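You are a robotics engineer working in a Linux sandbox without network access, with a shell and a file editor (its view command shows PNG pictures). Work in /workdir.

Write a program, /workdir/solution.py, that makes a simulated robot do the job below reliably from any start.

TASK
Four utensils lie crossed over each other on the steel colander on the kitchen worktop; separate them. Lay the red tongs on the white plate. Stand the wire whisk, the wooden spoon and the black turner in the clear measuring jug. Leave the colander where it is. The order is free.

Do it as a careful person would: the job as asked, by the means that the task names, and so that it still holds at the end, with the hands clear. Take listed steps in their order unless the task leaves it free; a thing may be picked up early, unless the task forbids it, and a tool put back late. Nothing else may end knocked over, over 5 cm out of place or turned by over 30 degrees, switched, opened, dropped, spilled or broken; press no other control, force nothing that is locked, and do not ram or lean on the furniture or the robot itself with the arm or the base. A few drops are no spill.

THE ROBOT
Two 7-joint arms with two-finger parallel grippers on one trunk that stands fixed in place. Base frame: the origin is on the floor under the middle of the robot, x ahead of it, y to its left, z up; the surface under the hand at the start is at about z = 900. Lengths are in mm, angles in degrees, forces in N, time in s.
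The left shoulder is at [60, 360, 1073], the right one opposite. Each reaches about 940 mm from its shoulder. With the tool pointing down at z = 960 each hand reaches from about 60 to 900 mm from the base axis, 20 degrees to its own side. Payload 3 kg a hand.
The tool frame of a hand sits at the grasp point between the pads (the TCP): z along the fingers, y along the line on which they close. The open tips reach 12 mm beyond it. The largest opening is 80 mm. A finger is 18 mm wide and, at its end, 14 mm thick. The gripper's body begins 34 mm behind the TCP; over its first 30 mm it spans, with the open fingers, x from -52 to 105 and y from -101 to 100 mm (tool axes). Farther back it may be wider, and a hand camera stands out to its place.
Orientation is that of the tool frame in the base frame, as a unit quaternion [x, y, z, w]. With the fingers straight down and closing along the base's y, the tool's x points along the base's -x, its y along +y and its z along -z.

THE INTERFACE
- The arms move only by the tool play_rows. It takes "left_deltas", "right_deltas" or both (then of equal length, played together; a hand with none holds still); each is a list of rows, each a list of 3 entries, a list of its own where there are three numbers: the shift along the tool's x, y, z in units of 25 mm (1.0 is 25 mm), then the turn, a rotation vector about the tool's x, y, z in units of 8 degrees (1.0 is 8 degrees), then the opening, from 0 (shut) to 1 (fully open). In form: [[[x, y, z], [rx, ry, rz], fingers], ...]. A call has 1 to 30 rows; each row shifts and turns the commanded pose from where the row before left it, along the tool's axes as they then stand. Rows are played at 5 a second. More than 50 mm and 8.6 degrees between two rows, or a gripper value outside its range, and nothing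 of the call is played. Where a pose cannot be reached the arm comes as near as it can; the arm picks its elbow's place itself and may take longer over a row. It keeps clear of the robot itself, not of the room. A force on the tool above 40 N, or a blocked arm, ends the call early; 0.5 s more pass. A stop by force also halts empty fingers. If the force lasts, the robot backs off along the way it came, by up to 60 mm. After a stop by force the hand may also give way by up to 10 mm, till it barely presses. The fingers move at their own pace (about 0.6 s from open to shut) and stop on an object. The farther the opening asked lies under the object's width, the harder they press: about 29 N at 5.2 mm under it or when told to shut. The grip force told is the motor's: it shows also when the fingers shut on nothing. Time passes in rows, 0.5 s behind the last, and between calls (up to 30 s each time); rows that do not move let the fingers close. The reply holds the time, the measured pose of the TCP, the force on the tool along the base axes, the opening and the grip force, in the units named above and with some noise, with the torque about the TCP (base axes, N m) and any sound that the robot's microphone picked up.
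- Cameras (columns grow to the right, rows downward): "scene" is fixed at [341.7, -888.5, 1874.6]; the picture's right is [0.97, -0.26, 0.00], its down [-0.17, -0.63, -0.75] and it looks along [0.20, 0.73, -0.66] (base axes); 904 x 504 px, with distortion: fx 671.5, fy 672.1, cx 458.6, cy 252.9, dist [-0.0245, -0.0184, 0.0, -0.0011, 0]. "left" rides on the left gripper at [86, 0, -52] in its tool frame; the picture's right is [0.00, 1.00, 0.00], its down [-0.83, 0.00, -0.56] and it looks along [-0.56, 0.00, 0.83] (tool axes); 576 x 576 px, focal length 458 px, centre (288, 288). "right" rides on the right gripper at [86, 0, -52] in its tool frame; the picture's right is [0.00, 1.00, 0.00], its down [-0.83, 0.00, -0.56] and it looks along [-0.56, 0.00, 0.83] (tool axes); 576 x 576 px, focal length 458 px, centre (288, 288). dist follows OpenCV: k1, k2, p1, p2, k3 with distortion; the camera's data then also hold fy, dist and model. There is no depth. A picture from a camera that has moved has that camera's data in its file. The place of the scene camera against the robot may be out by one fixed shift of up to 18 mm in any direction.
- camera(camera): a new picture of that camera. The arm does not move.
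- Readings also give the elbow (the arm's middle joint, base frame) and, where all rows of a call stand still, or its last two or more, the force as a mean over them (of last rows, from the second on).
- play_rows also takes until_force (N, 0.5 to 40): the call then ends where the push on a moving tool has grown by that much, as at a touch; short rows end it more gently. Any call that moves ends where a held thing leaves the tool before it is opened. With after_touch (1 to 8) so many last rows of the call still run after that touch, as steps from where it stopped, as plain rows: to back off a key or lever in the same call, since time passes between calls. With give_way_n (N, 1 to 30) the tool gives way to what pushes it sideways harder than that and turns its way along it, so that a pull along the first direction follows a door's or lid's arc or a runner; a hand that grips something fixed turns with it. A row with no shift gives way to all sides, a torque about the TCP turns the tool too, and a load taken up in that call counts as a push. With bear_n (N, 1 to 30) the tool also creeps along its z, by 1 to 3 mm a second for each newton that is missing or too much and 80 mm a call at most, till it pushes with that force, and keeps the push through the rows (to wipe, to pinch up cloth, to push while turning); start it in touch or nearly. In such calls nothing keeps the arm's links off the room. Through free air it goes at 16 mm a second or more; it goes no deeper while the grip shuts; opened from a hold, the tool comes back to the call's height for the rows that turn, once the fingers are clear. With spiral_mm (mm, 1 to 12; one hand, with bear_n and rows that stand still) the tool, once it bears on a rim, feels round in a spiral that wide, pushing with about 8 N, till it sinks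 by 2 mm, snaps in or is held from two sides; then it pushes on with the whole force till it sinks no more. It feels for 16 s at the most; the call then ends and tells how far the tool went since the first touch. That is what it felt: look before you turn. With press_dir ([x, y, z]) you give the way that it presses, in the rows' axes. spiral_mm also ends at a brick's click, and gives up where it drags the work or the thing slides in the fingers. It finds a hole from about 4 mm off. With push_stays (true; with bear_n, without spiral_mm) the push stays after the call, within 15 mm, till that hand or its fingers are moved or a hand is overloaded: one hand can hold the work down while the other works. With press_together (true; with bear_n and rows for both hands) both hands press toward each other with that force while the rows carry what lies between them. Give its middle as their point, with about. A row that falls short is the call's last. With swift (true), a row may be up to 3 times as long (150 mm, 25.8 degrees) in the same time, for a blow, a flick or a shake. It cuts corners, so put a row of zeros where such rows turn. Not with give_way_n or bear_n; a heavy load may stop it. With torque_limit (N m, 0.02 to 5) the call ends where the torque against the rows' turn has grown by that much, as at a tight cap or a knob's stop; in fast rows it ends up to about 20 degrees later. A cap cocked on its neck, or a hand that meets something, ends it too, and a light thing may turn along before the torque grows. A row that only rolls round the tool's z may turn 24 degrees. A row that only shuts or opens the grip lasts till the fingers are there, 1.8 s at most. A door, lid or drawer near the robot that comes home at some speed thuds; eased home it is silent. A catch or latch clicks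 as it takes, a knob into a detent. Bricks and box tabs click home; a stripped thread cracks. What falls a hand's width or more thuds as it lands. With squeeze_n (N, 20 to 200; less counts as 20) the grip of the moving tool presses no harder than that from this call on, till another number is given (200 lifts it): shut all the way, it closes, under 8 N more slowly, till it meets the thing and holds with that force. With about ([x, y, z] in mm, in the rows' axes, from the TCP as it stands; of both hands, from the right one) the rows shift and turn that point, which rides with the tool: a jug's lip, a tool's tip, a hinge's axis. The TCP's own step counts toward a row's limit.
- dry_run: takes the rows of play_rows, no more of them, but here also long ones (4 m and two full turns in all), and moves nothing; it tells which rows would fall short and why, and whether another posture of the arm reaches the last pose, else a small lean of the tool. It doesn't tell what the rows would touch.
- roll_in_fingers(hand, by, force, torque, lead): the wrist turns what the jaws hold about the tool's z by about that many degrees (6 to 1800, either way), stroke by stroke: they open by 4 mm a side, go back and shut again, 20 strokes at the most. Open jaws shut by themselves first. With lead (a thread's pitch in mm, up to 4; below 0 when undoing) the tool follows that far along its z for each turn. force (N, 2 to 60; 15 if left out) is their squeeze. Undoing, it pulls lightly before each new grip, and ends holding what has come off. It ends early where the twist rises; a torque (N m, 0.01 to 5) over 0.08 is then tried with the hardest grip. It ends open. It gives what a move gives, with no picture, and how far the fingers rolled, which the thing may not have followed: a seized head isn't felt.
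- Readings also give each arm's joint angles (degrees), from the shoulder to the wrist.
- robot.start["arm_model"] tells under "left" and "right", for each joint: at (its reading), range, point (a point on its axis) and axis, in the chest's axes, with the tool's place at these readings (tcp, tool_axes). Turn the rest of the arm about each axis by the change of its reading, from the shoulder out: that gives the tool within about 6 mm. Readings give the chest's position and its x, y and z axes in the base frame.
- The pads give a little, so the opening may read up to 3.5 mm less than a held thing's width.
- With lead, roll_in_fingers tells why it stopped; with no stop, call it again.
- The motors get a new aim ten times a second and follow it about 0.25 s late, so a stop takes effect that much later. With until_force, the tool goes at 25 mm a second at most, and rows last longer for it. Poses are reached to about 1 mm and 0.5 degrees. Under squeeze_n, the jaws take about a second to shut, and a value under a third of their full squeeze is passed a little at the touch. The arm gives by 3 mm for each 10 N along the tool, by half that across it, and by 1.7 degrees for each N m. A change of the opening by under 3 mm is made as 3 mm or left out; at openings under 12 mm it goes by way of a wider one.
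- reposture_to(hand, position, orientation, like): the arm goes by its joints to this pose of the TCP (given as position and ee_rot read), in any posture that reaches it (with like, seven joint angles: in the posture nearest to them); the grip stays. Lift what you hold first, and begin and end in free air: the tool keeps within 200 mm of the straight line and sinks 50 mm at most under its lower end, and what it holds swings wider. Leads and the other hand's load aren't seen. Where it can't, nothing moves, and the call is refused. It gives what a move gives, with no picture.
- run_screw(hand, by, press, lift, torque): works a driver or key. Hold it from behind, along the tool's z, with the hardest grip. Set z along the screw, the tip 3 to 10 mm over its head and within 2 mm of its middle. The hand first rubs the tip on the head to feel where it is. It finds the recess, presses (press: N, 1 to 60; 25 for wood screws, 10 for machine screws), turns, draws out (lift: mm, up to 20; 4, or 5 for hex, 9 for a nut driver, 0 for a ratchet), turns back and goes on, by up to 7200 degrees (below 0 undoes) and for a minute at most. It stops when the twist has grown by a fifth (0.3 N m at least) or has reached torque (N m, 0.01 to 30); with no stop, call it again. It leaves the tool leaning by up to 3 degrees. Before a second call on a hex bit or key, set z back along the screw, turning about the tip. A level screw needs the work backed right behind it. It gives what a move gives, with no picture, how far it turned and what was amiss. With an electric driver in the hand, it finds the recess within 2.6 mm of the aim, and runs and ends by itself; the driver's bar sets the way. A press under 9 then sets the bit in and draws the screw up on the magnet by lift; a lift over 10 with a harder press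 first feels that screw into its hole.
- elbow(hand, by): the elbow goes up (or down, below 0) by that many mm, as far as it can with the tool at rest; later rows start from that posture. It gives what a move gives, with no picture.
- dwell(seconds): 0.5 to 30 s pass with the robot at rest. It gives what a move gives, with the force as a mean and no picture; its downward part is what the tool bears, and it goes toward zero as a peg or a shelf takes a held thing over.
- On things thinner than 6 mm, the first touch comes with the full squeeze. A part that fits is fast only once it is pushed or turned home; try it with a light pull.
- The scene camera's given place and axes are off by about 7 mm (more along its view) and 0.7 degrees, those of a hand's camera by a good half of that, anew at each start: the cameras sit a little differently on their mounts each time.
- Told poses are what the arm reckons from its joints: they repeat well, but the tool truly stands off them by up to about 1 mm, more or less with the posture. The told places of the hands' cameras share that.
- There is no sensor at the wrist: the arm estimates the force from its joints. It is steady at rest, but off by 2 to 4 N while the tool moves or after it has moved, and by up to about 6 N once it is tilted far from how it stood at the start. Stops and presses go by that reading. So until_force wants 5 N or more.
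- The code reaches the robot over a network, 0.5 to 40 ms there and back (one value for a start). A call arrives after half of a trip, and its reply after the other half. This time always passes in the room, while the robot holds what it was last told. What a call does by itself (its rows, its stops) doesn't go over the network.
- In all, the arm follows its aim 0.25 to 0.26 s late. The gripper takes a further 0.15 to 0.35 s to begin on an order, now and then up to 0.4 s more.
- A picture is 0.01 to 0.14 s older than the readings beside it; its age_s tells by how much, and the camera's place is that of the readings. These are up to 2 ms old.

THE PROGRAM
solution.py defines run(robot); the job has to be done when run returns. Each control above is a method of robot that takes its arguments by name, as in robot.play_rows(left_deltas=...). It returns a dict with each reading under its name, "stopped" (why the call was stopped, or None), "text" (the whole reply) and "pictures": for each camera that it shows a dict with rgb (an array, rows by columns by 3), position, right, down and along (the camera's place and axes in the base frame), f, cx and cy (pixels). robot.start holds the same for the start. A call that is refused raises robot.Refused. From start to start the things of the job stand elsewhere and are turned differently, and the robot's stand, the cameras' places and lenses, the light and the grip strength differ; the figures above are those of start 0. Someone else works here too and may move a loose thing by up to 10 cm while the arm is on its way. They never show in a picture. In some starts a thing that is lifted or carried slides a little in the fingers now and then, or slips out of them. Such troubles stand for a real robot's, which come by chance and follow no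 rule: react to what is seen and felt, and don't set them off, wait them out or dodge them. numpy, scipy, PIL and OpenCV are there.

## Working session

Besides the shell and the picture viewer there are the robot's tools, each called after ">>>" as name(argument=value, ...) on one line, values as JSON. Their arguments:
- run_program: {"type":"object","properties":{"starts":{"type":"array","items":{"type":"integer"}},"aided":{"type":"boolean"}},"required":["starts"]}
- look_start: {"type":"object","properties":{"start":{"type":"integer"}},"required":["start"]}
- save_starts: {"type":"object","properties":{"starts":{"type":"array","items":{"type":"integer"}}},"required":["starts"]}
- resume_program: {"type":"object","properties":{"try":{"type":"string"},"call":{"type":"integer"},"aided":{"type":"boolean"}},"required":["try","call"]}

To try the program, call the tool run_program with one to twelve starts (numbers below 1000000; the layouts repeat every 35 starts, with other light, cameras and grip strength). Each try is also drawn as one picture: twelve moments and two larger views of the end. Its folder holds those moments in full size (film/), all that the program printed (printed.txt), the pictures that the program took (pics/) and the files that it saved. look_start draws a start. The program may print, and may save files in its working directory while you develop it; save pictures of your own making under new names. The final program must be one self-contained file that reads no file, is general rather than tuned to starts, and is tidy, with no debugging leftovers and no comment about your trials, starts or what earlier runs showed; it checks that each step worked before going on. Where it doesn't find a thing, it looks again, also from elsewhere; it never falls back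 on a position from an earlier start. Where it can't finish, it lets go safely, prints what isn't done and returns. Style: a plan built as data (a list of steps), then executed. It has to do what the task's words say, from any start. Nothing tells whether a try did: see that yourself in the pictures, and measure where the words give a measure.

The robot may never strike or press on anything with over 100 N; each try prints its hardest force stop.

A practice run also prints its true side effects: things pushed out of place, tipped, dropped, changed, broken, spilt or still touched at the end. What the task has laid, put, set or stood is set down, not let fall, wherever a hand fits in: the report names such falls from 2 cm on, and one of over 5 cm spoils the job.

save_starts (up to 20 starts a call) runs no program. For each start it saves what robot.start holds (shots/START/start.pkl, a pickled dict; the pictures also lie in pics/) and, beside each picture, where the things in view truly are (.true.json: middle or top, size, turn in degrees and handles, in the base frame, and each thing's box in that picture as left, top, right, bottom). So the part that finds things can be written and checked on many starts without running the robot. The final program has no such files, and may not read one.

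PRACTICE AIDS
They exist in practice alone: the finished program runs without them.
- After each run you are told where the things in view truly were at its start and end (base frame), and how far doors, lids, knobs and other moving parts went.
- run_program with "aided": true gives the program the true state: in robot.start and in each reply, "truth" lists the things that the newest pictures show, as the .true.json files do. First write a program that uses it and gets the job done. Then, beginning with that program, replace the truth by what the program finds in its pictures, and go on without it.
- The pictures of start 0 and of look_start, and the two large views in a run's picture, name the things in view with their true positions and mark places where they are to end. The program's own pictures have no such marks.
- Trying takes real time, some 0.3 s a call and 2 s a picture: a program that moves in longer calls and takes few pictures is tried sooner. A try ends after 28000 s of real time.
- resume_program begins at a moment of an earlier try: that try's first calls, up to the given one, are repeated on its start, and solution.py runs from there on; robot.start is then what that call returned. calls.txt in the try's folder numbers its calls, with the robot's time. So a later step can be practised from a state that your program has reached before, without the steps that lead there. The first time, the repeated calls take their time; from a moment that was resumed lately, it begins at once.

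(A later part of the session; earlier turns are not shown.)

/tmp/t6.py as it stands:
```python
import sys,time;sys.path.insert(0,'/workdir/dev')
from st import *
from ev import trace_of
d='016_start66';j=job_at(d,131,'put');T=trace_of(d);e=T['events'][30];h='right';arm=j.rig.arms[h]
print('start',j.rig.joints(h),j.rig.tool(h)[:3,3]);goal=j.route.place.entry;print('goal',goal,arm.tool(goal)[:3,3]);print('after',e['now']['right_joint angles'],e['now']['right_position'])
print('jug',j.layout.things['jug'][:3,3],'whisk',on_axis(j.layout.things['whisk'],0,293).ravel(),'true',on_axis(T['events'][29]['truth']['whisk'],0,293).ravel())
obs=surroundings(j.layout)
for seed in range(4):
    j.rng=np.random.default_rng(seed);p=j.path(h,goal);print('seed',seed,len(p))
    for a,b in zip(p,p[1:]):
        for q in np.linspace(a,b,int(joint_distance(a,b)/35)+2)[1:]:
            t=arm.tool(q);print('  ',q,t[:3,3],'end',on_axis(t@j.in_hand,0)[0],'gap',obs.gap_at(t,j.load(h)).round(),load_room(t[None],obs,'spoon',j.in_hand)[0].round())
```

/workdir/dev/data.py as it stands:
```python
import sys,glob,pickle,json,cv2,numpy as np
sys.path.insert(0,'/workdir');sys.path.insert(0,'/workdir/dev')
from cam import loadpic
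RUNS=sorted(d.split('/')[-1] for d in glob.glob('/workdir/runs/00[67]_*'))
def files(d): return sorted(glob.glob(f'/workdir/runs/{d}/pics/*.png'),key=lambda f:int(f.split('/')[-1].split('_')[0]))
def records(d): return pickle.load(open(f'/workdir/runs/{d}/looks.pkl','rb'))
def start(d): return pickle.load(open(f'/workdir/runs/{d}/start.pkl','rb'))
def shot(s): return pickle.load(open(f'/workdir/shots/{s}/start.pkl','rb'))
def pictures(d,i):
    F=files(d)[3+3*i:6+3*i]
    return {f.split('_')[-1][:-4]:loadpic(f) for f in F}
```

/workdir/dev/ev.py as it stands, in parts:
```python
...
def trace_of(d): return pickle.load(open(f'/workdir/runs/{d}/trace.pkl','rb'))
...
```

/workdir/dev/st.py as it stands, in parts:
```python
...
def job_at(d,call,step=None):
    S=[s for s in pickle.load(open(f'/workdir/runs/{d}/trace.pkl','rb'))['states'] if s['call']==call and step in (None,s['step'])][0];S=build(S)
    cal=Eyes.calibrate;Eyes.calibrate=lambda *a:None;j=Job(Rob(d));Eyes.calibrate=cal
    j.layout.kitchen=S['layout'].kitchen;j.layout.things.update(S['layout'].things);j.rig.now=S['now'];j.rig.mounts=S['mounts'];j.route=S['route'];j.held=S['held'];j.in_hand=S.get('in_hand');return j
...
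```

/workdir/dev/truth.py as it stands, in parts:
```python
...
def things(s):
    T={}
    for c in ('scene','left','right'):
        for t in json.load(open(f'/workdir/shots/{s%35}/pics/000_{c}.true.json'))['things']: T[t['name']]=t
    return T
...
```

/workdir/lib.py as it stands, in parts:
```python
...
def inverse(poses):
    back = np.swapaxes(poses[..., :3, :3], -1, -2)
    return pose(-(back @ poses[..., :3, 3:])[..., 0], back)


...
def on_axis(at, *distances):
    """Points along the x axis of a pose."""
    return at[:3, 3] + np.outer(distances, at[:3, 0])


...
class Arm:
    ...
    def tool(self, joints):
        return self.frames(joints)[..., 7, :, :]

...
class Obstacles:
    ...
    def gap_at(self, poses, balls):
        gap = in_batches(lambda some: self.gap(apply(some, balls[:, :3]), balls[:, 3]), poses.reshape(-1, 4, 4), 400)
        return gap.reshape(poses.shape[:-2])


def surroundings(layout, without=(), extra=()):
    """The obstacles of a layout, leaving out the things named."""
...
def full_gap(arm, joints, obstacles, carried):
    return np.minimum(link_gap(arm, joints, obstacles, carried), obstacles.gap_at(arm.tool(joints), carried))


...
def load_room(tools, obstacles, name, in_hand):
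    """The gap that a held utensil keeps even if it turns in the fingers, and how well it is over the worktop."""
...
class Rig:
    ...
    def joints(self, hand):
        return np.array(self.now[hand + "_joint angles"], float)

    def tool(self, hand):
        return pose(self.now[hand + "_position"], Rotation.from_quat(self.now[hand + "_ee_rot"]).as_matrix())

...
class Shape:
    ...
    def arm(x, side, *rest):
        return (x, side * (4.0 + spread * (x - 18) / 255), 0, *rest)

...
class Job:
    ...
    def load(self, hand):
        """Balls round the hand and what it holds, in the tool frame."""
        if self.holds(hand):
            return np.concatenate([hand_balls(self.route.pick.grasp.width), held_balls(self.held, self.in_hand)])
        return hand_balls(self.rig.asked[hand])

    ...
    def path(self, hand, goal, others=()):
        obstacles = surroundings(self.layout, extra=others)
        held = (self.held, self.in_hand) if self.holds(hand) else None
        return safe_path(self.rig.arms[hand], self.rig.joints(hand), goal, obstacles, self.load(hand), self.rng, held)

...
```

```bash
cd /workdir && head -c 29500 src/p8_job.py
```

```text
# ---------------------------------------------------------------------------------- the job

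GOALS = {"tongs": "plate", "whisk": "jug", "spoon": "jug", "turner": "jug"}
TOUCH = 10.0                # force at which a move near things is given up
SLIGHT = 14.0               # a change that moves the hand up to this far is made up for without planning anew
RINGS = {"colander": [(165, 1035)], "plate": [(145, 925)], "jug": [(55, 900), (95, 1045), (120, 1150)]}
SEARCH_SPOTS = [(-440, -450), (-440, -150), (-150, -150), (-150, -450), (-420, -800), (-170, -800)]     # kitchen frame


def slope_liking(best):
    """The cost of looking down at another slope than the best."""
    return lambda sights: ((np.degrees(np.arcsin(-sights[:, 2])) - best) / 25) ** 2


def rings(centre, sizes):
    """Points on level circles (radius, height) round a centre."""
    return centre + np.concatenate([radius * heading(np.arange(0, 360, 45.0)) + height * UP for radius, height in sizes])


def stray(tool, planned):
    """The farthest that any part of the hand stands from where it was to be."""
    balls = hand_balls(40)[:, :3]
    return np.linalg.norm(apply(tool, balls) - apply(planned, balls), axis=1).max()


class Job:
    """The actions that a plan is made of.  Each raises Trouble if it did not work."""

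    def __init__(self, robot):
        self.rig = Rig(robot)
        self.layout = Layout()
        self.eyes = Eyes(self.rig, self.layout)
        self.rng = np.random.default_rng(0)
        self.route = None           # how the present utensil is to be moved
        self.visit = None           # the part of that route which is under way
        self.held = None            # the utensil's name, while it is in a hand
        self.in_hand = None         # its pose in the tool frame, as last seen
        self.way_back = None        # a hand that is in among the things, and the pose to which it can draw back
        self.in_doubt = True        # whether everything has to be looked at before work goes on
        self.failures = Counter()
        self.detours = Counter()    # how often each utensil was laid down for a new grasp
        self.too_far = set()        # the utensils that are hard to reach as things lie now
        self.slid = set()           # those that have been tried for bringing another nearer
        self.bad_grasps = defaultdict(list)         # where along each utensil a grasp has failed

    # ------------------------------------------------------------------ moving

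    def holds(self, hand):
        return self.held is not None and hand == self.route.pick.hand

    def load(self, hand):
        """Balls round the hand and what it holds, in the tool frame."""
        if self.holds(hand):
            return np.concatenate([hand_balls(self.route.pick.grasp.width), held_balls(self.held, self.in_hand)])
        return hand_balls(self.rig.asked[hand])

    def body(self, hand):
        return np.concatenate([self.rig.body(hand), placed(self.load(hand), self.rig.tool(hand)) + [0, 0, 0, 10]])

    def path(self, hand, goal, others=()):
        obstacles = surroundings(self.layout, extra=others)
        held = (self.held, self.in_hand) if self.holds(hand) else None
        return safe_path(self.rig.arms[hand], self.rig.joints(hand), goal, obstacles, self.load(hand), self.rng, held)

    def travel(self, hand, goals):
        """Go to the first of these postures to which there is a way; gives whether there was one."""
        for berth in (0, 30, 60):
            others = [self.body(OTHER[hand]) + [0, 0, 0, berth]]
            path = next(filter(None, (self.path(hand, goal, others) for goal in goals[:4])), None)
            if path is None:
                break
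            try:
                self.check_move(hand, self.rig.swing(hand, path, 35 - berth / 3))
                return True
            except self.rig.robot.Refused:
                continue
        return False

    def enter(self, name, visit):
        """Post the idle hand and go to where the visit begins.  If that hand bars the way, it stands aside meanwhile."""
        hand, self.visit = visit.hand, visit
        self.post_observer(name)
        if not self.travel(hand, [visit.entry]):
            path = self.path(hand, visit.entry)
            if path is None:
                raise Trouble(f"no way for the {hand} arm")
            self.post_observer(name, np.concatenate([joint_line(a, b)[::15] for a, b in zip(path, path[1:])]))
            self.check_move(hand, self.rig.swing(hand, path, 25))
            self.post_observer(name)
        self.way_back = hand, self.rig.tool(hand)

    def glide(self, hand, target, **options):
        self.check_move(hand, self.rig.glide(hand, target, **options))

    def check_move(self, hand, stopped):
        if self.holds(hand) and self.rig.width(hand) < 3:
            name, self.held = self.held, None
            self.way_back = self.way_back and (hand, backed(self.rig.tool(hand), APPROACH))
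            raise Trouble(f"the {name} slipped out of the fingers")
        if stopped:
            raise Trouble(f"the {hand} arm was stopped: {stopped}")

    def release(self, at):
        """Open as wide as there is room for and draw back, leaving the utensil to come to rest at this pose."""
        hand, opening = self.route.pick.hand, self.route.pick.grasp.opening
        way_out, obstacles = backed(self.rig.tool(hand), np.linspace([0], [APPROACH], 4)), surroundings(self.layout)
        while opening < 80 and obstacles.gap_at(way_out, finger_balls(opening + 4)).min() > 5:
            opening += 4
        self.layout.things[self.held], self.held, self.way_back = at, None, None
        self.rig.fingers(hand, opening)
        self.glide(hand, way_out[-1], speed=40)

    # ------------------------------------------------------------------ looking

    def place_of(self, name):
        if name not in self.layout.things:
            raise Trouble(f"the {name} is not in sight")
        return self.layout.things[name]

    def look(self, *needed):
        """Follow all things in new pictures.  Those needed must not have gone from where they were."""
        self.eyes.renew_views()
        if self.held:
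            self.see_in_hand()
        self.eyes.follow_all()
        for name in self.eyes.missed.intersection(needed):
            raise Trouble(f"the {name} is no longer where it was")

    def see_in_hand(self):
        """Find how the held utensil lies in the fingers, from two sides if one leaves a doubt."""
        hand, old = self.route.pick.hand, self.in_hand
        self.in_hand, sure = self.eyes.find_in_hand(hand, self.held, old)
        if not sure:
            self.post_observer(self.held, [self.rig.joints(hand)], elsewhere=True)
            self.eyes.add_views([OTHER[hand]])
            self.in_hand, _ = self.eyes.find_in_hand(hand, self.held, old)

    def outline(self, vessel):
        """Points that span a vessel and what lies on it or stands in it."""
        return rings(self.place_of(vessel)[:3, 3], RINGS[vessel])

    def nearer_hand(self, points):
        return min(HANDS, key=lambda hand: np.linalg.norm(self.rig.arms[hand].shoulder - points.mean(0)))

    def watch(self, hand, points, liking, keep_out=()):
        """Bring the hand's camera to where it shows the points, clear of the balls keep_out; gives whether it got there."""
        if self.rig.asked[hand] < 80 and surroundings(self.layout).gap_at(self.rig.tool(hand), finger_balls(80)) > 8:
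            self.rig.fingers(hand, 80)
        others = [self.body(OTHER[hand]), *keep_out]
        blockers = np.concatenate(keep_out or others) - [0, 0, 0, 25]
        if "colander" in self.layout.things:
            blockers = np.concatenate([blockers, placed(COLANDER_BULK, self.layout.things["colander"])])
        obstacles = surroundings(self.layout, extra=[balls + [0, 0, 0, 25] for balls in others])
        return self.travel(hand, look_postures(self.rig.arms[hand], self.rig.mounts[hand], points, blockers, liking,
                                               obstacles, self.rig.joints(hand)))

    def second_opinion(self, hand, points):
        """Look at the points from another side than the other hand does."""
        other = unit(points.mean(0) - self.rig.camera(OTHER[hand])[:3, 3])
        self.watch(hand, points, lambda sights: slope_liking(55)(sights) + 4 * shortfall(angle_between(sights, other), 70))

    def post_observer(self, name, way=(), elsewhere=False):
        """Let the idle hand watch the present visit from the side, clear of it and of the other arm's postures way."""
        visit, idle, length = self.visit, OTHER[self.visit.hand], UTENSILS[name].length
        raised = self.rig.tool(visit.hand) @ self.in_hand if elsewhere else shifted(visit.at, visit.rise)
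        points = np.concatenate([on_axis(visit.at, 0, 70, 140), on_axis(raised, 0, 40, 80, 140, length)])
        keep_out = [self.rig.body(visit.hand, joints) for joints in (visit.entry, visit.exit, *way)]
        keep_out.append(placed(UTENSILS[name].balls, raised) * [1, 1, 1, 0] + [0, 0, 0, 25])
        present = unit(points.mean(0) - self.rig.camera(idle)[:3, 3])

        def liking(sights):
            return (slope_liking(48)(sights) + 3 * shortfall(np.abs(sights @ visit.tool[:3, 1]), 0.7)
                    + 12 * elsewhere * shortfall(angle_between(sights, present), 55))

        self.watch(idle, points, liking, keep_out)
        body = self.rig.body(idle, spare=0)
        if (ball_gap(body[:, :3], np.concatenate(keep_out)) < body[:, 3]).any():
            raise Trouble(f"the {idle} arm cannot make way")

    def look_around(self, names):
        """Look from elsewhere for as long as any of these things is missing."""
        for spot in apply(self.layout.kitchen, np.column_stack([SEARCH_SPOTS, np.zeros(len(SEARCH_SPOTS))])):
            missing = [name for name in names if name not in self.layout.things]
            if not missing:
                return
            points = rings(spot, [(170, TOP)])
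            hand = self.nearer_hand(points)
            self.watch(hand, points, slope_liking(65))
            self.eyes.add_views([hand, "scene"])
            self.eyes.update(missing)

    def find_kitchen(self):
        """Find the worktop; if need be, the hands turn where they are to show more."""
        starts = {hand: self.rig.tool(hand) for hand in HANDS}
        for twist in (0, 30, -30):
            if twist:
                for hand in HANDS:
                    self.glide(hand, starts[hand] @ pose(rotation=turn("z", twist)), until_force=TOUCH)
                self.eyes.add_views()
            if self.eyes.find_kitchen():
                return
        raise Trouble("the worktop is not in sight")

    # ------------------------------------------------------------------ actions

    def back_off(self):
        """Draw a hand that is in among the things back the way it came."""
        if self.way_back:
            (hand, tool), self.way_back = self.way_back, None
            if not self.held:
                self.rig.fingers(hand, self.route.pick.grasp.opening)
            self.glide(hand, tool, until_force=2 * TOUCH)

    def survey(self):
        """Find everything: the vessels from afar, then the utensils from close by."""
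        self.eyes.renew_views()
        if self.layout.kitchen is None:
            self.find_kitchen()
        self.eyes.update(VESSELS)
        self.look_around(VESSELS)
        jug, colander = self.outline("jug"), self.outline("colander")
        hand = self.nearer_hand(jug)
        if any(goal == "jug" and self.is_done(name) for name, goal in GOALS.items()):
            self.watch(hand, jug, slope_liking(55))
            self.second_opinion(OTHER[hand], jug)
            self.eyes.add_views([OTHER[hand]])
        else:
            self.watch(hand, jug[:16], slope_liking(70))
        self.watch(OTHER[hand], colander, slope_liking(55))
        self.eyes.add_views(HANDS)
        self.second_opinion(hand, colander)
        self.eyes.add_views([hand])
        self.eyes.update()
        self.eyes.adjust()
        self.look_around([name for name in LOOKING_ORDER if not self.failures[name] > 2])
        self.in_doubt = False

    def goal_places(self, name):
        for vessel in VESSELS:
            self.place_of(vessel)
        later = [other for other in self.left_to_do() if other != name and other in self.layout.things]
        return goal_places(name, self.layout, self.rig.arms, later)

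    def choose_route(self, name):
        """Choose a grasp and a place: at the goal if a grasp serves for that, else on a spare spot.

        A grasp from the side could push the utensil off what it lies on, and is left as the last resort.
        """
        self.place_of(name)
        routes = transfers(self.rig.arms, name, self.layout, self.goal_places(name), not self.detours[name],
                           self.bad_grasps[name])
        if (not routes or angle_between(routes[0].pick.tool[:3, 2], -UP) > 60) and name not in self.too_far:
            self.too_far.add(name)
            raise Change(f"it is hard to reach the {name}")
        if not routes:
            self.failures[name] += 1
            raise Change(f"no hand can take the {name} now")
        self.route = routes[0]

    def choose_slide(self, name):
        """Choose a grasp and a shift by which this utensil brings what lies on it nearer."""
        self.too_far.clear()
        self.slid.add(name)
        routes = slides(self.rig.arms, name, self.lying_on(name)[0], self.layout)
        if not routes:
            raise Change(f"the {name} cannot bring anything nearer")
        self.route = routes[0]

    def grasp_for(self, places):
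        """The grasp to reckon with.  A utensil that hangs down in the fingers swings back as it is laid flat."""
        grasp, along = self.route.pick.grasp, inverse(self.in_hand)[0, 3]
        slide = on_axis(self.in_hand, along)[0] - on_axis(grasp.in_hand, along)[0]
        return replace(grasp, in_hand=self.in_hand if places.where == "jug" else shifted(grasp.in_hand, slide))

    def choose_place(self, name):
        """Choose anew where to set the held utensil down: at its goal if the grasp allows, else on a spare spot."""
        hand = self.route.pick.hand
        choices = [self.goal_places(name), spare_places(name, self.layout, self.rig.arms.values())]
        for places in choices[::-1] if self.failures[name] > 1 + 2 * self.detours[name] else choices:
            grasp = self.grasp_for(places)
            places.rises += apart(name, grasp.in_hand, self.in_hand) * UP
            visits = place_options(self.rig.arms[hand], name, grasp, places, surroundings(self.layout), self.rig.joints(hand))
            if visits:
                self.route = replace(self.route, place=visits[0], places=places)
                return
        raise Trouble(f"no place for the {name} as it is held")

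    def approach(self, name):
        """Bring the open hand before the utensil, and correct the grasp by what is seen from there."""
        pick = self.route.pick
        self.rig.fingers(pick.hand, pick.grasp.opening)
        self.enter(name, pick)
        self.look(name)
        at = realigned(pick.at, self.place_of(name))
        tool = at @ inverse(pick.grasp.in_hand)
        room = grasping_gap(tool[None], [pick.grasp], name == "tongs", surroundings(self.layout, (name,)))[0]
        if stray(tool, pick.tool) > SLIGHT or room < -1:
            self.way_back = None
            raise Change(f"the {name} does not lie as it seemed to")
        self.route.pick = replace(pick, at=at, tool=tool, leave=shifted(tool, (pick.leave - pick.tool)[:3, 3]))

    def grip(self, name):
        pick, hand = self.route.pick, self.route.pick.hand
        self.bad_grasps[name].append(pick.grasp.along)
        self.glide(hand, backed(pick.tool, APPROACH - 12))
        self.glide(hand, pick.tool, until_force=TOUCH)
        self.rig.fingers(hand, 0)
        if self.rig.width(hand) < 3:
            raise Trouble(f"the fingers shut on nothing at the {name}")
        self.held, self.in_hand = name, pick.grasp.in_hand
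        del self.layout.things[name]
        self.too_far.clear()

    def slide(self, name):
        """Slide the gripped utensil over the rim, raised just enough to bear what lies on it, and let go."""
        pick, shift = self.route.pick, -self.route.place.rise
        for offset in (BEARING * UP, shift + BEARING * UP):
            if self.rig.glide(pick.hand, shifted(pick.tool, offset), speed=20, until_force=TOUCH):
                break
        moved = (self.rig.tool(pick.hand) - pick.tool)[:3, 3] * [1, 1, 0]
        self.rig.glide(pick.hand, shifted(pick.tool, moved), speed=20, until_force=TOUCH)
        self.release(shifted(pick.at, moved))
        self.bad_grasps[name].pop()
        self.look()

    def lift(self, name):
        """Lift the gripped utensil, the higher for as long as it sinks in the fingers."""
        hand = self.route.pick.hand
        self.glide(hand, self.route.pick.leave, speed=40)
        self.way_back = None
        for _ in range(3):
            obstacles, before = surroundings(self.layout, extra=[self.body(OTHER[hand])]), self.in_hand
            self.glide(hand, headroom(self.rig.arms[hand], self.rig.joints(hand), obstacles, self.load(hand)))
            self.look()
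            if angle_between(self.in_hand[:3, 0], before[:3, 0]) < 6:
                break
        self.bad_grasps[name].pop()

    def drift(self):
        """How far the vessel for which the route is bound has moved since the route was chosen."""
        places = self.route.places
        return self.place_of(places.where)[:3, 3] - places.centre if places.where in VESSELS else np.zeros(3)

    def aim(self, name):
        """The tool pose at which to let go, or None if the utensil or its goal is too far from what was planned."""
        place, places = self.route.place, self.route.places
        at, in_hand = shifted(place.at, self.drift()), self.grasp_for(places).in_hand
        way_down = shifted(at, np.outer(np.linspace(0.2, 1, 5), place.rise))
        room = surroundings(self.layout, (places.where,)).gap_at(way_down, UTENSILS[name].balls).min()
        tool, sag = at @ inverse(in_hand), apart(name, in_hand, self.in_hand)
        return tool if stray(tool, place.tool) <= SLIGHT and room > -3 and sag < place.rise[2] - 45 else None

    def line_up(self, name):
        """Bring the held utensil part of the way down onto its place; gives the tool pose at which to let go."""
        hand = self.route.pick.hand
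        for _ in range(6):
            if self.aim(name) is None:
                self.back_off()
                self.choose_place(name)
            self.enter(name, self.route.place)
            where, rise = self.route.places.where, self.route.place.rise
            self.look(where)
            if (tool := self.aim(name)) is None:
                continue
            self.way_back = hand, shifted(tool, rise)
            self.glide(hand, shifted(tool, rise))
            self.glide(hand, shifted(tool, 0.6 * rise), until_force=TOUCH)
            self.look(where)
            if (tool := self.aim(name)) is not None:
                return tool
        raise Trouble(f"the {name} could not be lined up")

    def put(self, name):
        """Set the held utensil down; in the jug it is let go only once it is seen to reach down into it."""
        tool = self.line_up(name)
        hand, places = self.route.pick.hand, self.route.places
        self.glide(hand, shifted(tool, 0.5 * self.route.place.rise), until_force=TOUCH)
        stopped = self.rig.glide(hand, tool, until_force=TOUCH)
        self.check_move(hand, stopped if stray(self.rig.tool(hand), tool) > SLIGHT else None)
        at = shifted(self.route.place.at, self.drift())
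        if places.where == "jug":
            self.look()
            at = self.rig.tool(hand) @ self.in_hand
            if not self.is_at_goal(name, at):
                raise Trouble(f"the {name} did not go down into the jug")
            at = settled(name, self.place_of("jug"), lean_way(self.place_of("jug"), at))
        self.release(at)
        self.detours[name] += places.where not in VESSELS
        self.look()

    def inspect(self, name):
        """Look from close by at the utensil that was set down, and see whether it is at its goal."""
        place, where = self.route.place, self.route.places.where
        points = self.outline(where) if where in VESSELS else on_axis(place.at, -40, UTENSILS[name].length + 40)
        self.second_opinion(place.hand, points)
        self.look(*GOALS)
        if name not in self.eyes.seen or (where in VESSELS and not self.is_done(name)):
            raise Trouble(f"the {name} is not seen at the {where}")
        if where not in VESSELS:
            raise Change(f"the {name} was laid down for a new grasp")

    def let_go(self):
        """If nothing better can be done with a held utensil: lower it till it touches something, and open."""
        if self.held:
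            hand = self.route.pick.hand
            self.rig.glide(hand, shifted(self.rig.tool(hand), (TOP - self.rig.tool(hand)[2, 3]) * UP), until_force=TOUCH)
            self.release(self.rig.tool(hand) @ self.in_hand)

    def withdraw(self):
        """Take any hand that is still close to something away from it."""
        for hand in HANDS if "colander" in self.layout.things else ():
            if full_gap(self.rig.arms[hand], self.rig.joints(hand), surroundings(self.layout), self.load(hand)) < 20:
                self.watch(hand, self.outline("colander"), slope_liking(60))

    # ------------------------------------------------------------------ the state of the job

    def is_at_goal(self, name, at):
        end, middle = on_axis(at, 0, UTENSILS[name].length / 2) - self.place_of(GOALS[name])[:3, 3]
        if GOALS[name] == "plate":
            return np.hypot(*middle[:2]) < 0.55 * PLATE_RADIUS and middle[2] < PLATE_RIM + 35
        return np.hypot(*end[:2]) < JUG_MOUTH and end[2] < JUG_FLOOR + 45 and angle_between(at[:3, 0], UP) < 45

    def is_done(self, name):
        things = self.layout.things
        return name in things and GOALS[name] in things and self.is_at_goal(name, things[name])

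    def left_to_do(self):
        return [name for name in GOALS if not self.is_done(name)]

    def lies_under(self, name, other):
        """Whether lifting the one utensil would lift the other."""
        things = self.layout.things
        if name == other or name not in things or other not in things:
            return False
        own, others = (placed(UTENSILS[n].balls, things[n]) for n in (name, other))
        above, below = ((ball_gap(own[:, :3] + height * UP, others) - own[:, 3]).min() for height in (18, -18))
        return above < min(0, below)

    def lying_on(self, name):
        return [other for other in self.left_to_do() if self.lies_under(name, other)]

    def bearer_of(self, name):
        """The utensil under this one that is best slid to bring it nearer, if there is any.  It must bear no other."""
        under = [other for other in self.left_to_do() if other not in self.slid and self.lying_on(other) == [name]]
        return min(under, default=None, key=lambda other: remoteness(crossing(other, name, self.layout), self.rig.arms))


# ---------------------------------------------------------------------------------- the plan

ROUNDS = 30                 # how often a plan may be made
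PATIENCE = 5                # how often one utensil, or the survey, may fail


@dataclass
class Step:
    action: str             # a method of Job
    name: str = None        # the utensil that it deals with


ENDING = [Step("back_off"), Step("let_go"), Step("withdraw")]


def build_plan(job):
    """The steps still to do.  Utensils that lie on top come first, and those that gave trouble wait.

    If only one that is hard to reach is free, it is first brought nearer on the utensil under it.
    """
    if job.held:
        steps = [Step("back_off")] + [Step(action, job.held) for action in ("choose_place", "put", "inspect")]
        return steps if job.failures[job.held] <= PATIENCE else ENDING
    if job.in_doubt:
        return [Step("back_off"), Step("survey")] if job.failures[None] < PATIENCE else []
    given_up = [name for name in job.left_to_do() if job.failures[name] >= PATIENCE]
    waiting = [name for name in job.left_to_do() if not any(name == other or job.lies_under(name, other) for other in given_up)]
    plan = []
    while waiting:
        name = min(waiting, key=lambda n: (any(job.lies_under(n, other) for other in waiting), n in job.too_far, job.failures[n]))
        waiting.remove(name)
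        if not plan and name in job.too_far and (bearer := job.bearer_of(name)):
            plan += [Step(action, bearer) for action in ("choose_slide", "approach", "grip", "slide")] + [Step("survey")]
        plan += [Step(action, name) for action in ("choose_route", "approach", "grip", "lift", "put", "inspect")]
    return plan


def execute(job, plan):
    """Do the steps in order, till one does not work."""
    for step in plan:
        try:
            getattr(job, step.action)(*filter(None, [step.name]))
        except Change as change:
            print(f"Planning anew: {change}.")
            return
        except (Trouble, job.rig.robot.Refused) as trouble:
            print(f"Trouble in {step.action}: {trouble}.")
            job.failures[step.name] += 1
            job.in_doubt = True
            return


def run(robot):
    job = Job(robot)
    for _ in range(ROUNDS):
        plan = build_plan(job)
        if not plan:
            break
        execute(job, plan)
    for step in ENDING:
        execute(job, [step])
    left = job.left_to_do()
    print("Not done: " + ", ".join(f"{name} to the {GOALS[name]}" for name in left) if left else "All four utensils are in place.")
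```

```bash
cd /workdir && tail -c +29501 src/p8_job.py; python3 build.py dev/spy.py; export OMP_NUM_THREADS=1 OPENBLAS_NUM_THREADS=1; python3 /tmp/t6.py
```

```text
start [   7.8   43.4    7.1   55.1   14.5   77.3 -170.3] [ 802.8 -142.9 1083.6]
goal [ 22.5  35.9   7.6  59.8 -74.7 123.3 -90.6] [ 692.6 -274.  1255.5]
after [23.2, 35.8, 6.4, 59.8, -73.9, 122.9, -90.7] [692.4, -274.2, 1255.7]
jug [ 622.4 -249.6    0. ] whisk [ 605.9 -208.1  910.4  657.3 -351.  1161. ] true [ 615.5 -202.5  906.9  644.6 -362.5 1150.6]
seed 0 5
   [  11.3   41.4    6.8   58.2   -2.    83.5 -161.7] [ 771.2 -156.1 1063.2] end [ 569.5 -151.7 1074.3] gap 26.0 [16.]
   [  19.3   39.8    7.1   57.2  -39.5  102.6 -134.2] [ 734.9 -208.2 1115.2] end [ 546.9 -147.4 1073. ] gap 39.0 [19.]
   [  27.2   38.2    7.4   56.1  -77.   121.7 -106.6] [ 699.1 -221.9 1261.2] end [ 599.4 -184.3 1089.6] gap 40.0 [13.]
   [  26.5   37.8    7.4   56.7  -76.9  122.  -104. ] [ 698.  -230.1 1261.3] end [ 606.3 -190.3 1085.8] gap 39.0 [9.]
   [ 22.5  35.9   7.6  59.8 -74.7 123.3 -90.6] [ 692.6 -274.  1255.5] end [ 640.9 -224.2 1066.7] gap 32.0 [15.]
seed 1 6
   [   8.4   42.3    7.1   57.4   10.3   80.5 -170.6] [ 784.8 -149.1 1069.5] end [ 583.2 -159.1 1077.2] gap 33.0 [14.]
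   [   6.7   32.8   16.7   71.6   -2.1   87.1 -175.4] [ 696.1 -124.8 1070.1] end [ 507.1 -186.3 1106.4] gap 29.0 [35.]
   [  12.6   31.9   17.3   67.8  -36.4  102.8 -139.2] [ 691.1 -192.1 1123.8] end [ 493.7 -149.9 1114.5] gap 60.0 [59.]
   [  18.4   31.    17.9   63.9  -70.8  118.5 -103. ] [ 686.2 -232.6 1255.5] end [ 580.7 -169.7 1095.1] gap 51.0 [25.]
   [ 20.1  29.9   8.9  64.6 -75.  121.9 -95.2] [ 679.4 -295.7 1289.5] end [ 617.4 -243.7 1104.4] gap 30.0 [27.]
   [ 22.5  35.9   7.6  59.8 -74.7 123.3 -90.6] [ 692.6 -274.  1255.5] end [ 640.9 -224.2 1066.7] gap 32.0 [15.]
seed 2 7
   [   9.7   42.6    5.    56.9   11.3   78.7 -168.4] [ 792.8 -148.  1070.8] end [ 590.8 -147.7 1074.1] gap 38.0 [12.]
   [  11.8   41.6    3.9   58.7    6.5   80.5 -166.7] [ 779.3 -148.5 1062. ] end [ 577.5 -150.5 1070.6] gap 27.0 [14.]
   [  17.1   39.4    7.3   58.7  -22.9   94.9 -137.5] [ 736.1 -168.1 1083.7] end [ 544.  -106.5 1072.4] gap 40.0 [18.]
   [  14.6   38.2   21.6   58.8  -66.9  106.9 -146.3] [ 745.3 -213.8 1187.6] end [ 549.1 -216.7 1139.5] gap 60.0 [38.]
   [  18.5   37.9   11.5   58.5  -83.   124.8 -115.4] [ 704.2 -298.3 1266.7] end [ 582.9 -259.9 1109.8] gap 28.0 [30.]
   [ 22.5  35.9   7.6  59.8 -74.7 123.3 -90.6] [ 692.6 -274.  1255.5] end [ 640.9 -224.2 1066.7] gap 32.0 [15.]
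seed 3 7
   [   9.8   43.4    5.5   55.9    9.1   80.2 -166.7] [ 790.4 -149.3 1065.6] end [ 588.5 -146.5 1072.9] gap 32.0 [12.]
   [  16.4   40.9   11.5   57.1  -25.    95.8 -145.9] [ 732.8 -146.5 1079.5] end [ 532.6 -119.5 1081.9] gap 33.0 [27.]
   [  30.2   30.9    3.7   59.5  -54.    94.1 -127.5] [ 734.3 -130.2 1250.9] end [ 573.8 -111.1 1129.8] gap 24.0 [64.]
   [  23.3   32.5    5.5   60.1  -65.   108.4 -115.5] [ 725.4 -248.1 1254.8] end [ 595.2 -194.6 1109.8] gap 23.0 [22.]
   [  22.8   32.5    4.7   61.4  -68.   111.4 -104.4] [ 718.7 -270.4 1258.1] end [ 622.2 -210.8 1090.9] gap 26.0 [19.]
   [ 22.5  35.9   7.6  59.8 -74.7 123.3 -90.6] [ 692.6 -274.  1255.5] end [ 640.9 -224.2 1066.7] gap 32.0 [15.]
```

```bash
cd /workdir && cat > /tmp/t7.py <<'E'
import sys,time;sys.path.insert(0,'/workdir/dev')
from st import *
from ev import trace_of
d='016_start66';j=job_at(d,131,'put');T=trace_of(d);h='right';arm=j.rig.arms[h]
a=np.array([10.5,43.0,3.6,56.3,8.5,80.6,-164.6]);b=np.array([24.7,33.5,0.2,69.9,-27.6,92.2,-154.5])
obs=surroundings(j.layout)
print('in_hand along',inverse(j.in_hand)[:3,3], 'pick grasp', inverse(j.route.pick.grasp.in_hand)[:3,3], j.route.pick.grasp.kind)
print(j.in_hand.round(2))
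print('jug',j.layout.things['jug'].round(2))
for q in np.linspace(a,b,9):
    t=arm.tool(q);p=on_axis(t@j.in_hand,0,90,150,299)
    print(t[:3,3].round(),'|',p[0].round(),p[1].round(),p[2].round(),p[3].round(),'gap',obs.gap_at(t,j.load(h)).round(),load_room(t[None],obs,'spoon',j.in_hand)[0].round(), 'y', t[:3,1].round(2))
print(np.round(j.layout.kitchen,2))
print('full gap at start',full_gap(arm,j.rig.joints(h)[None],obs,j.load(h)))
E
export OMP_NUM_THREADS=1 OPENBLAS_NUM_THREADS=1; python3 /tmp/t7.py; ls runs | tail -20; sed -n 125,145p runs/016_start66/calls.txt | cut -c1-330
```

```text
in_hand along [202.   -0.9   0.1] pick grasp [201.  -0.  -0.] (8, np.int64(0), np.int64(0), np.int64(180), np.int64(0))
[[   1.    -0.    -0.  -202. ]
 [  -0.    -1.    -0.2    0.4]
 [  -0.     0.2   -1.     1.5]
 [   0.     0.     0.     1. ]]
jug [[   0.     1.     0.   622.4]
 [  -1.     0.     0.  -249.6]
 [   0.     0.     1.     0. ]
 [   0.     0.     0.     1. ]]
[ 791. -160. 1064.] | [ 589. -149. 1073.] [ 679. -153. 1069.] [ 739. -157. 1066.] [ 887. -165. 1060.] gap 29.0 [12.] y [-0.1 -1.  -0.2]
[ 778. -158. 1061.] | [ 577. -150. 1072.] [ 667. -153. 1067.] [ 726. -155. 1064.] [ 875. -161. 1056.] gap 26.0 [15.] y [-0.1 -1.  -0.1]
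[ 766. -157. 1059.] | [ 565. -152. 1072.] [ 655. -154. 1066.] [ 715. -155. 1062.] [ 863. -158. 1053.] gap 22.0 [11.] y [-0. -1. -0.]
[ 755. -157. 1059.] | [ 554. -154. 1073.] [ 643. -155. 1067.] [ 703. -156. 1062.] [ 852. -157. 1052.] gap 22.0 [13.] y [-0.  -1.   0.1]
[ 745. -158. 1061.] | [ 543. -157. 1075.] [ 633. -157. 1068.] [ 693. -157. 1064.] [ 841. -157. 1053.] gap 26.0 [18.] y [ 0.  -1.   0.2]
[ 735. -160. 1064.] | [ 533. -161. 1077.] [ 623. -160. 1071.] [ 683. -159. 1067.] [ 832. -158. 1056.] gap 28.0 [21.] y [ 0.  -1.   0.3]
[ 726. -162. 1068.] | [ 524. -164. 1081.] [ 614. -163. 1075.] [ 674. -162. 1071.] [ 822. -160. 1061.] gap 26.0 [21.] y [ 0.  -0.9  0.4]
[ 717. -164. 1074.] | [ 516. -168. 1085.] [ 605. -166. 1080.] [ 665. -165. 1077.] [ 814. -161. 1068.] gap 22.0 [23.] y [ 0.  -0.9  0.4]
[ 709. -167. 1082.] | [ 508. -173. 1090.] [ 598. -170. 1086.] [ 657. -168. 1084.] [ 806. -163. 1077.] gap 22.0 [27.] y [ 0.  -0.8  0.5]
[[   1.    -0.     0.  1127.6]
 [   0.     1.     0.   281.2]
 [   0.     0.     1.     0. ]
 [   0.     0.     0.     1. ]]
full gap at start [15.]
014_start19
014_start20
014_start29
014_start30
015_start100
015_start135
015_start170
015_start64
015_start65
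015_start99
016_start56
016_start58
016_start59
016_start60
016_start61
016_start66
016_start67
016_start74
017_start66
018_start66
125 252.9 s play_rows
126 254.4 s play_rows
127 256.1 s play_rows
128 256.9 s play_rows
129 256.9 s camera
130 257.0 s camera
131 257.1 s camera
132 265.6 s reposture_to
133 266.9 s reposture_to
134 268.4 s reposture_to
135 269.5 s reposture_to
136 270.8 s reposture_to
137 272.1 s reposture_to
138 280.1 s reposture_to
139 281.7 s reposture_to
140 283.3 s reposture_to
141 284.6 s reposture_to
142 286.2 s reposture_to
143 287.0 s reposture_to
144 287.1 s camera
145 287.1 s camera
```

```bash
cd /workdir && cat dev/st.py dev/spy.py; cat dev/brief.py
```

```text
import sys;sys.path.insert(0,'/workdir/dev')
from data import *
import lib
from lib import *
np.set_printoptions(precision=1,suppress=True,linewidth=170)
def build(x):
    if type(x) is dict and x.get('_type')=='Visit': x.setdefault('rise',100*UP)
    if type(x) is dict and x.get('_type')=='Places' and 'rise' in x: x['rises']=x.pop('rise')
    if type(x) is dict and '_type' in x: return getattr(lib,x['_type'])(**{k:build(v) for k,v in x.items() if k!='_type'})
    return {k:build(v) for k,v in x.items()} if type(x) is dict else [build(v) for v in x] if type(x) is list else x
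class Rob:
    class Refused(Exception): pass
    def __init__(s,d): s.start=start(d)
def job_at(d,call,step=None):
    S=[s for s in pickle.load(open(f'/workdir/runs/{d}/trace.pkl','rb'))['states'] if s['call']==call and step in (None,s['step'])][0];S=build(S)
    cal=Eyes.calibrate;Eyes.calibrate=lambda *a:None;j=Job(Rob(d));Eyes.calibrate=cal
    j.layout.kitchen=S['layout'].kitchen;j.layout.things.update(S['layout'].things);j.rig.now=S['now'];j.rig.mounts=S['mounts'];j.route=S['route'];j.held=S['held'];j.in_hand=S.get('in_hand');return j
def desc(v):
    g = inverse(v.grasp.in_hand); z = g[:3, 2]
    return f"{v.hand[0]}{g[0,3]:.0f}p{np.degrees(np.arcsin(z[0])):.0f}r{np.degrees(np.arctan2(z[1],-z[2])):.0f}:{v.cost:.1f}"
import sys, time, pickle, json, copy
exec(open('/workdir/dev/truth.py').read())
np.set_printoptions(precision=0, suppress=True, linewidth=170)
SHORT = {**NAMES, 'colander': 'colander', 'measuring jug': 'jug', 'dinner plate': 'plate'}
LOG = open('log.txt', 'w')
def log(*a): print(*a, file=LOG, flush=True)
def tl(r):
    t = r.get('truth') or []
    return {x['name']: x for x in (t if isinstance(t, list) else t['things']) if x['name'] in SHORT}
def desc(v):
    g = inverse(v.grasp.in_hand); z = g[:3, 2]
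    return f"{v.hand[0]}{g[0,3]:.0f}p{np.degrees(np.arcsin(z[0])):.0f}r{np.degrees(np.arctan2(z[1],-z[2])):.0f}:{v.cost:.1f}"

class Spy:
    """Wraps the robot: logs calls and what the truth says has moved."""
    def __init__(self, robot):
        self._r, self.start, self.Refused = robot, robot.start, robot.Refused
        self.T, self.shown, self.n, self.job, self.now, self.inhand = tl(robot.start), {}, 0, None, robot.start, None
        self.shown = dict(self.T)
    def __getattr__(self, name):
        def call(**kw):
            self.n += 1
            try: r = getattr(self._r, name)(**kw)
            except self.Refused as e:
                log(f'  #{self.n} REFUSED', e, kw.get('hand'), np.array(kw.get('like', [])), *[np.array(self.now[h + '_joint angles']) for h in HANDS]); raise
            if 'left_position' in r: self.now = r
            if r.get('stopped'): log(f'  #{self.n} STOPPED', r['stopped'])
            if 'microphone' in r['text'] or 'sound' in r['text']: log(f'  #{self.n} SOUND', [l for l in r['text'].split('\n') if 'sound' in l or 'microphone' in l])
            self.fresh = tl(r); self.T.update(self.fresh)
            held = self.job and self.job.held
            for k, t in self.fresh.items():
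                if SHORT[k] == held:
                    h = self.job.route.place.hand
                    tool = pose(self.now[h + '_position'], Rotation.from_quat(self.now[h + '_ee_rot']).as_matrix())
                    p = apply(inverse(tool), np.array([t['handles'][0], t['centre']]))
                    if self.inhand is None or np.abs(p - self.inhand).max() > 3:
                        log(f'  #{self.n} t{self.now["time"]:.0f} inhand {held}', p.ravel(), 'w', self.now[h + '_grip_width']); self.inhand = p
                    self.shown[k] = t
                elif k not in self.shown or np.abs(np.subtract(t['centre'], self.shown[k]['centre'])).max() > 2.5:
                    log(f'  #{self.n} t{self.now["time"]:.0f} {name} moved {SHORT[k]}', self.shown.get(k, {}).get('centre'), '->', t['centre'], 'z', t['foot_top_z'], 'yaw', t['yaw'],
                        'tcp', *[np.array(self.now[h + '_position']) for h in HANDS]); self.shown[k] = t
            if not held: self.inhand = None
            return r
        return call


MARK = {'whisk': 61, 'spoon': 90, 'turner': 58, 'tongs': 129}
EVENTS, FOUND, NPIC = [], {}, [0]
def shape_name(shape): return next((n for n, s in SHAPES.items() if s is shape), next((n for n, s in HELD_SHAPES.items() if s is shape), 'pads'))
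_find, _view, _add = Match.find, View.__init__, Eyes.add_views
def find(self, *a, **k):
    f = _find(self, *a, **k); FOUND.setdefault(shape_name(self.shape), []).append(f); return f
Match.find = find
def add_views(self, cameras=CAMERAS):
    _add(self, cameras)
    for v in self.views[-len(cameras):]: v.index = NPIC[0]; NPIC[0] += 1
Eyes.add_views = add_views
def err(n, at, tr):
    if n in VESSELS:
        dy = (np.degrees(np.arctan2(*(inverse(tr) @ at)[[1, 0], 0])) + 90) % (360 if n == 'jug' else 180) - 90
        return np.linalg.norm((at - tr)[:3, 3]), 0 if n == 'plate' else dy
    L = UTENSILS[n].length; o = {'tongs': 6, 'whisk': 4}.get(n, 0)
    return tuple(np.linalg.norm(on_axis(at, 0, L) - on_axis(tr, o, L + o), axis=1))
def spy_eyes(method):
    inner = getattr(Eyes, method)
    def outer(self, *a, **k):
        spy = self.rig.robot; FOUND.clear(); before = dict(self.layout.things); t0 = time.process_time()
        out = inner(self, *a, **k)
        est = dict(self.layout.things); truth = fill(Layout(), spy.T, pose, turn).things
        if method == 'find_in_hand': est[a[1]] = self.rig.tool(a[0]) @ out[0]
        EVENTS.append(dict(method=method, args=a, kw=k, call=spy.n, before=before, est=est, truth=truth, kitchen=self.layout.kitchen, mounts=dict(self.rig.mounts), seen=set(self.seen), missed=set(self.missed),
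                           found={n: [(f.at, f.score, f.shown, f.quality) for f in F] for n, F in FOUND.items()}, held=spy.job and spy.job.held,
                           views=[(v.name, v.index, v.camera, v.robot) for v in self.views], now={k: v for k, v in self.rig.now.items() if k not in ('pictures', 'truth', 'arm_model')}))
        row = []
        for n in (a[1],) if method == 'find_in_hand' else LOOKING_ORDER:
            if n in FOUND or method == 'adjust':
                e = '' if n not in truth or n not in est else ' e%.0f,%.0f' % err(n, est[n], truth[n])
                m = moved_by(n, before[n], est[n]) if n in before and n in est else 0
                row.append(n[:2] + ('!' if n in self.missed else '' if n in self.seen or method == 'find_in_hand' else '?') + (' NONE' if n not in est else e) + (f' m{m:.0f}' if m > 4 else '') + ' q' + '>'.join(f'{f.quality*100:.0f}/{f.shown:.1f}' for f in FOUND.get(n, [])))
        if method == 'find_in_hand': row.append('shift%s%s' % ('' if out[1] else ' UNSURE', ' h%.0f ' % np.linalg.norm(on_axis(est[a[1]], MARK[a[1]]) - on_axis(truth.get(a[1], pose()), MARK[a[1]] + 4 * (a[1] == 'whisk')))) + '%s' % (on_axis(out[0], 0, UTENSILS[a[1]].length) - on_axis(a[2], 0, UTENSILS[a[1]].length)).ravel())
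        log(f'    E{len(EVENTS)-1} {method[:3]} v{len(self.views)} t{time.process_time()-t0:.0f}', '|'.join(row))
        return out
    setattr(Eyes, method, outer)
for m in ('update', 'adjust', 'follow_all', 'find_in_hand'): spy_eyes(m)
def moved_by(name, old, new):
    stations = (0, UTENSILS[name].length) if name in UTENSILS else (0,)
    return np.linalg.norm(on_axis(new, *stations) - on_axis(old, *stations), axis=1).max()
def spy_job(name):
    inner = getattr(Job, name)
    def outer(self, *a, **k):
        spy = self.rig.robot; spy.job = self; t0 = time.process_time()
        log(f'#{spy.n} t{spy.now["time"]:.0f} {name}', *a)
        STATES.append(dict(step=name, args=a, call=spy.n, layout=copy.deepcopy(self.layout), route=copy.deepcopy(self.route and replace(self.route, places=replace(self.route.places, poses=None, cost=None, rises=None))),
                           now={k: v for k, v in self.rig.now.items() if k not in ('pictures', 'truth', 'arm_model')}, mounts=dict(self.rig.mounts), held=self.held, in_hand=self.in_hand))
        try: return inner(self, *a, **k)
        except Trouble as e: log('  TROUBLE' if type(e) is Trouble else '  CHANGE', e); raise
        finally:
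            if name in ('choose_route', 'choose_place', 'choose_slide') and self.route: log('  route', desc(self.route.pick), self.route.places.where, f'{self.route.place.cost:.1f} cpu {time.process_time()-t0:.0f}', self.route.place.rise)
            if name == 'lift': log('  width', self.rig.width(self.route.pick.hand), 'of', self.route.pick.grasp.width)
    setattr(Job, name, outer)
STATES = []
for m in ('survey', 'choose_route', 'choose_slide', 'approach', 'grip', 'slide', 'lift', 'put', 'inspect', 'choose_place'): spy_job(m)
plain_run = run
def run(robot):
    pickle.dump({k: v for k, v in robot.start.items()}, open('start.pkl', 'wb'))
    t0 = time.time()
    try: plain_run(Spy(robot))
    finally:
        log('real', round(time.time() - t0), 'cpu', round(time.process_time()))
        def plain(x):
            if hasattr(x, '__dataclass_fields__'): return {'_type': type(x).__name__, **{k: plain(v) for k, v in vars(x).items()}}
            return {k: plain(v) for k, v in x.items()} if type(x) is dict else [plain(v) for v in x] if type(x) is list else x
        for e in EVENTS: e['args'] = [list(a) if isinstance(a, dict) else a for a in e['args']]
        pickle.dump(plain(dict(events=EVENTS, states=STATES)), open('trace.pkl', 'wb'))
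# brief.py runprefix : one line for each utensil move
import sys,re,glob
for d in sorted(glob.glob(f'/workdir/runs/{sys.argv[1]}*')):
    print('==',d.split('/')[-1],end='');step=None
    for l in open(d+'/log.txt'):
        l=l.rstrip()
        if m:=re.match(r'#(\d+) t\d+ (\w+) ?(\w*)',l):
            step=m[2]
            if step in('choose_route','survey','choose_slide'): print(f'\n  #{m[1]}',m[3][:2] or 'survey',end=' ')
            elif step=='choose_place': print('CP',end=' ')
            elif step=='put': print('>',end=' ')
        elif l.startswith('  route') and step in('choose_route','choose_slide'): print(*l.split()[1:3],end=' ')
        elif m:=re.search(r'E\d+ fin .*shift( UNSURE)? h(\d+)',l): print('h'+m[2]+('?' if m[1] else ''),end=' ')
        elif m:=re.match(r'\s+(TROUBLE|CHANGE) (.*)',l): print('['+m[2][:44]+']',end=' ')
        elif m:=re.match(r'\s+#(\d+) (REFUSED|STOPPED|SOUND)(.*)',l): print(f'{m[2]}#{m[1]}',end=' ')
        elif l.startswith('real'): print('\n ',l)
```

```bash
cd /workdir && awk '/^#1(1[5-9]|2[0-9]|3[0-9]|4[0-9]|5[0-9]) /{p=1} /^#16[0-9] /{p=0} p' runs/016_start66/log.txt | cut -c1-260 | head -60; cat runs/018_start66/printed.txt | cut -c1-400 | head -30
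```

```text
#123 t243 grip spoon
#126 t254 lift spoon
  #127 t256 inhand spoon [-112.   -0.    0.  -53.   -0.   -0.] w 10.0
    E28 fin v3 t1 sp e3,3 q54/1.6|shift h1 [-1.  0.  1. -1. -1. -0.]
    E29 fol v3 t5 co e1,2 q56/1.5|pl e9,0 m7 q44/0.2>45/0.3|ju e2,0 q36/1.6|tu e3,4 m6 q63/1.8|to e8,11 q17/0.3>21/0.4|wh? e11,20 q15/1.3>19/1.7
  width 10.0 of 12
#131 t257 put spoon
  #139 t282 reposture_to moved whisk [630.0, -282.0, 1028.0] -> [637.0, -338.0, 1023.0] z [903.0, 1144.0] yaw -67.0 tcp [ 376. -126. 1575.] [ 709. -166. 1083.]
  #139 t282 reposture_to moved jug [624.0, -265.0, 972.0] -> [629.0, -299.0, 980.0] z [874.0, 1085.0] yaw -84.0 tcp [ 376. -126. 1575.] [ 709. -166. 1083.]
  #139 t282 inhand spoon [-95.  -2.  71. -45.  -1.  38.] w 10.4
  #140 t283 reposture_to moved whisk [637.0, -338.0, 1023.0] -> [642.0, -357.0, 1016.0] z [910.0, 1122.0] yaw -69.0 tcp [ 376. -126. 1575.] [ 705. -228. 1183.]
  #140 t283 reposture_to moved jug [629.0, -299.0, 980.0] -> [632.0, -312.0, 979.0] z [866.0, 1091.0] yaw -86.0 tcp [ 376. -126. 1575.] [ 705. -228. 1183.]
  #140 t283 inhand spoon [-91.  -2.  75. -42.  -0.  40.] w 10.3
    E30 fin v3 t1 sp e4,5 q57/1.4|shift UNSURE h2 [ 31.  -4. 122. -18.   7. -40.]
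  #149 t293 inhand spoon [-94.   0.  72. -43.   1.  40.] w 10.0
    E31 fin v4 t1 sp e3,5 q59/1.8|shift UNSURE h3 [ 34.  -0. 117. -12.   4. -40.]
    E32 fol v4 t7 co e0,1 q47/1.3|pl e9,0 q63/0.7|ju! e48,-4 q4/1.6>14/1.6|tu e3,4 q63/1.4|to? e8,11 q11/1.1>11/1.1|wh e18,6 m159 q14/1.3>34/2.0
  TROUBLE the jug is no longer where it was
#154 t305 choose_place spoon
  route r201p0r10:1.3 jug 2.1 cpu 12 [ 21. -12. 160.]
#154 t305 put spoon
  #158 t324 reposture_to moved whisk [642.0, -357.0, 1016.0] -> [641.0, -352.0, 1018.0] z [908.0, 1129.0] yaw -68.0 tcp [ 345.   -8. 1252.] [ 695. -251. 1280.]
  #158 t324 reposture_to moved jug [632.0, -312.0, 979.0] -> [631.0, -309.0, 979.0] z [868.0, 1090.0] yaw -86.0 tcp [ 345.   -8. 1252.] [ 695. -251. 1280.]
  #159 t325 reposture_to moved whisk [641.0, -352.0, 1018.0] -> [638.0, -276.0, 1029.0] z [883.0, 1175.0] yaw -49.0 tcp [ 345.   -8. 1252.] [ 705. -265. 1254.]
  #159 t325 reposture_to moved jug [631.0, -309.0, 979.0] -> [618.0, -266.0, 972.0] z [900.0, 1045.0] yaw -85.0 tcp [ 345.   -8. 1252.] [ 705. -265. 1254.]
    E33 fin v3 t1 sp e3,4 q70/1.5|shift h2 [ 0.  2.  2. -1. -3.  0.]
    E34 fol v3 t4 co e2,2 q49/1.3|pl e9,0 q56/0.3|ju e2,-0 m7 q37/1.6|tu e4,5 q65/1.5|to e8,11 q30/0.3|wh e6,19 m172 q5/1.4>37/1.4
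[24.7, 33.5, 0.2, 69.9, -27.6, 92.2, -154.5] [709.2, -165.6, 1083.1] [0.963, 0.019, -0.017, 0.27] 10.4
whisk [636.0, -337.0, 1024.0] [[620.0, -271.0, 979.0]]
measuring jug [629.0, -298.0, 980.0] [[638.0, -375.0, 955.0]]
wooden spoon [663.0, -186.0, 1052.0] [[612.0, -203.0, 1026.0]]
```

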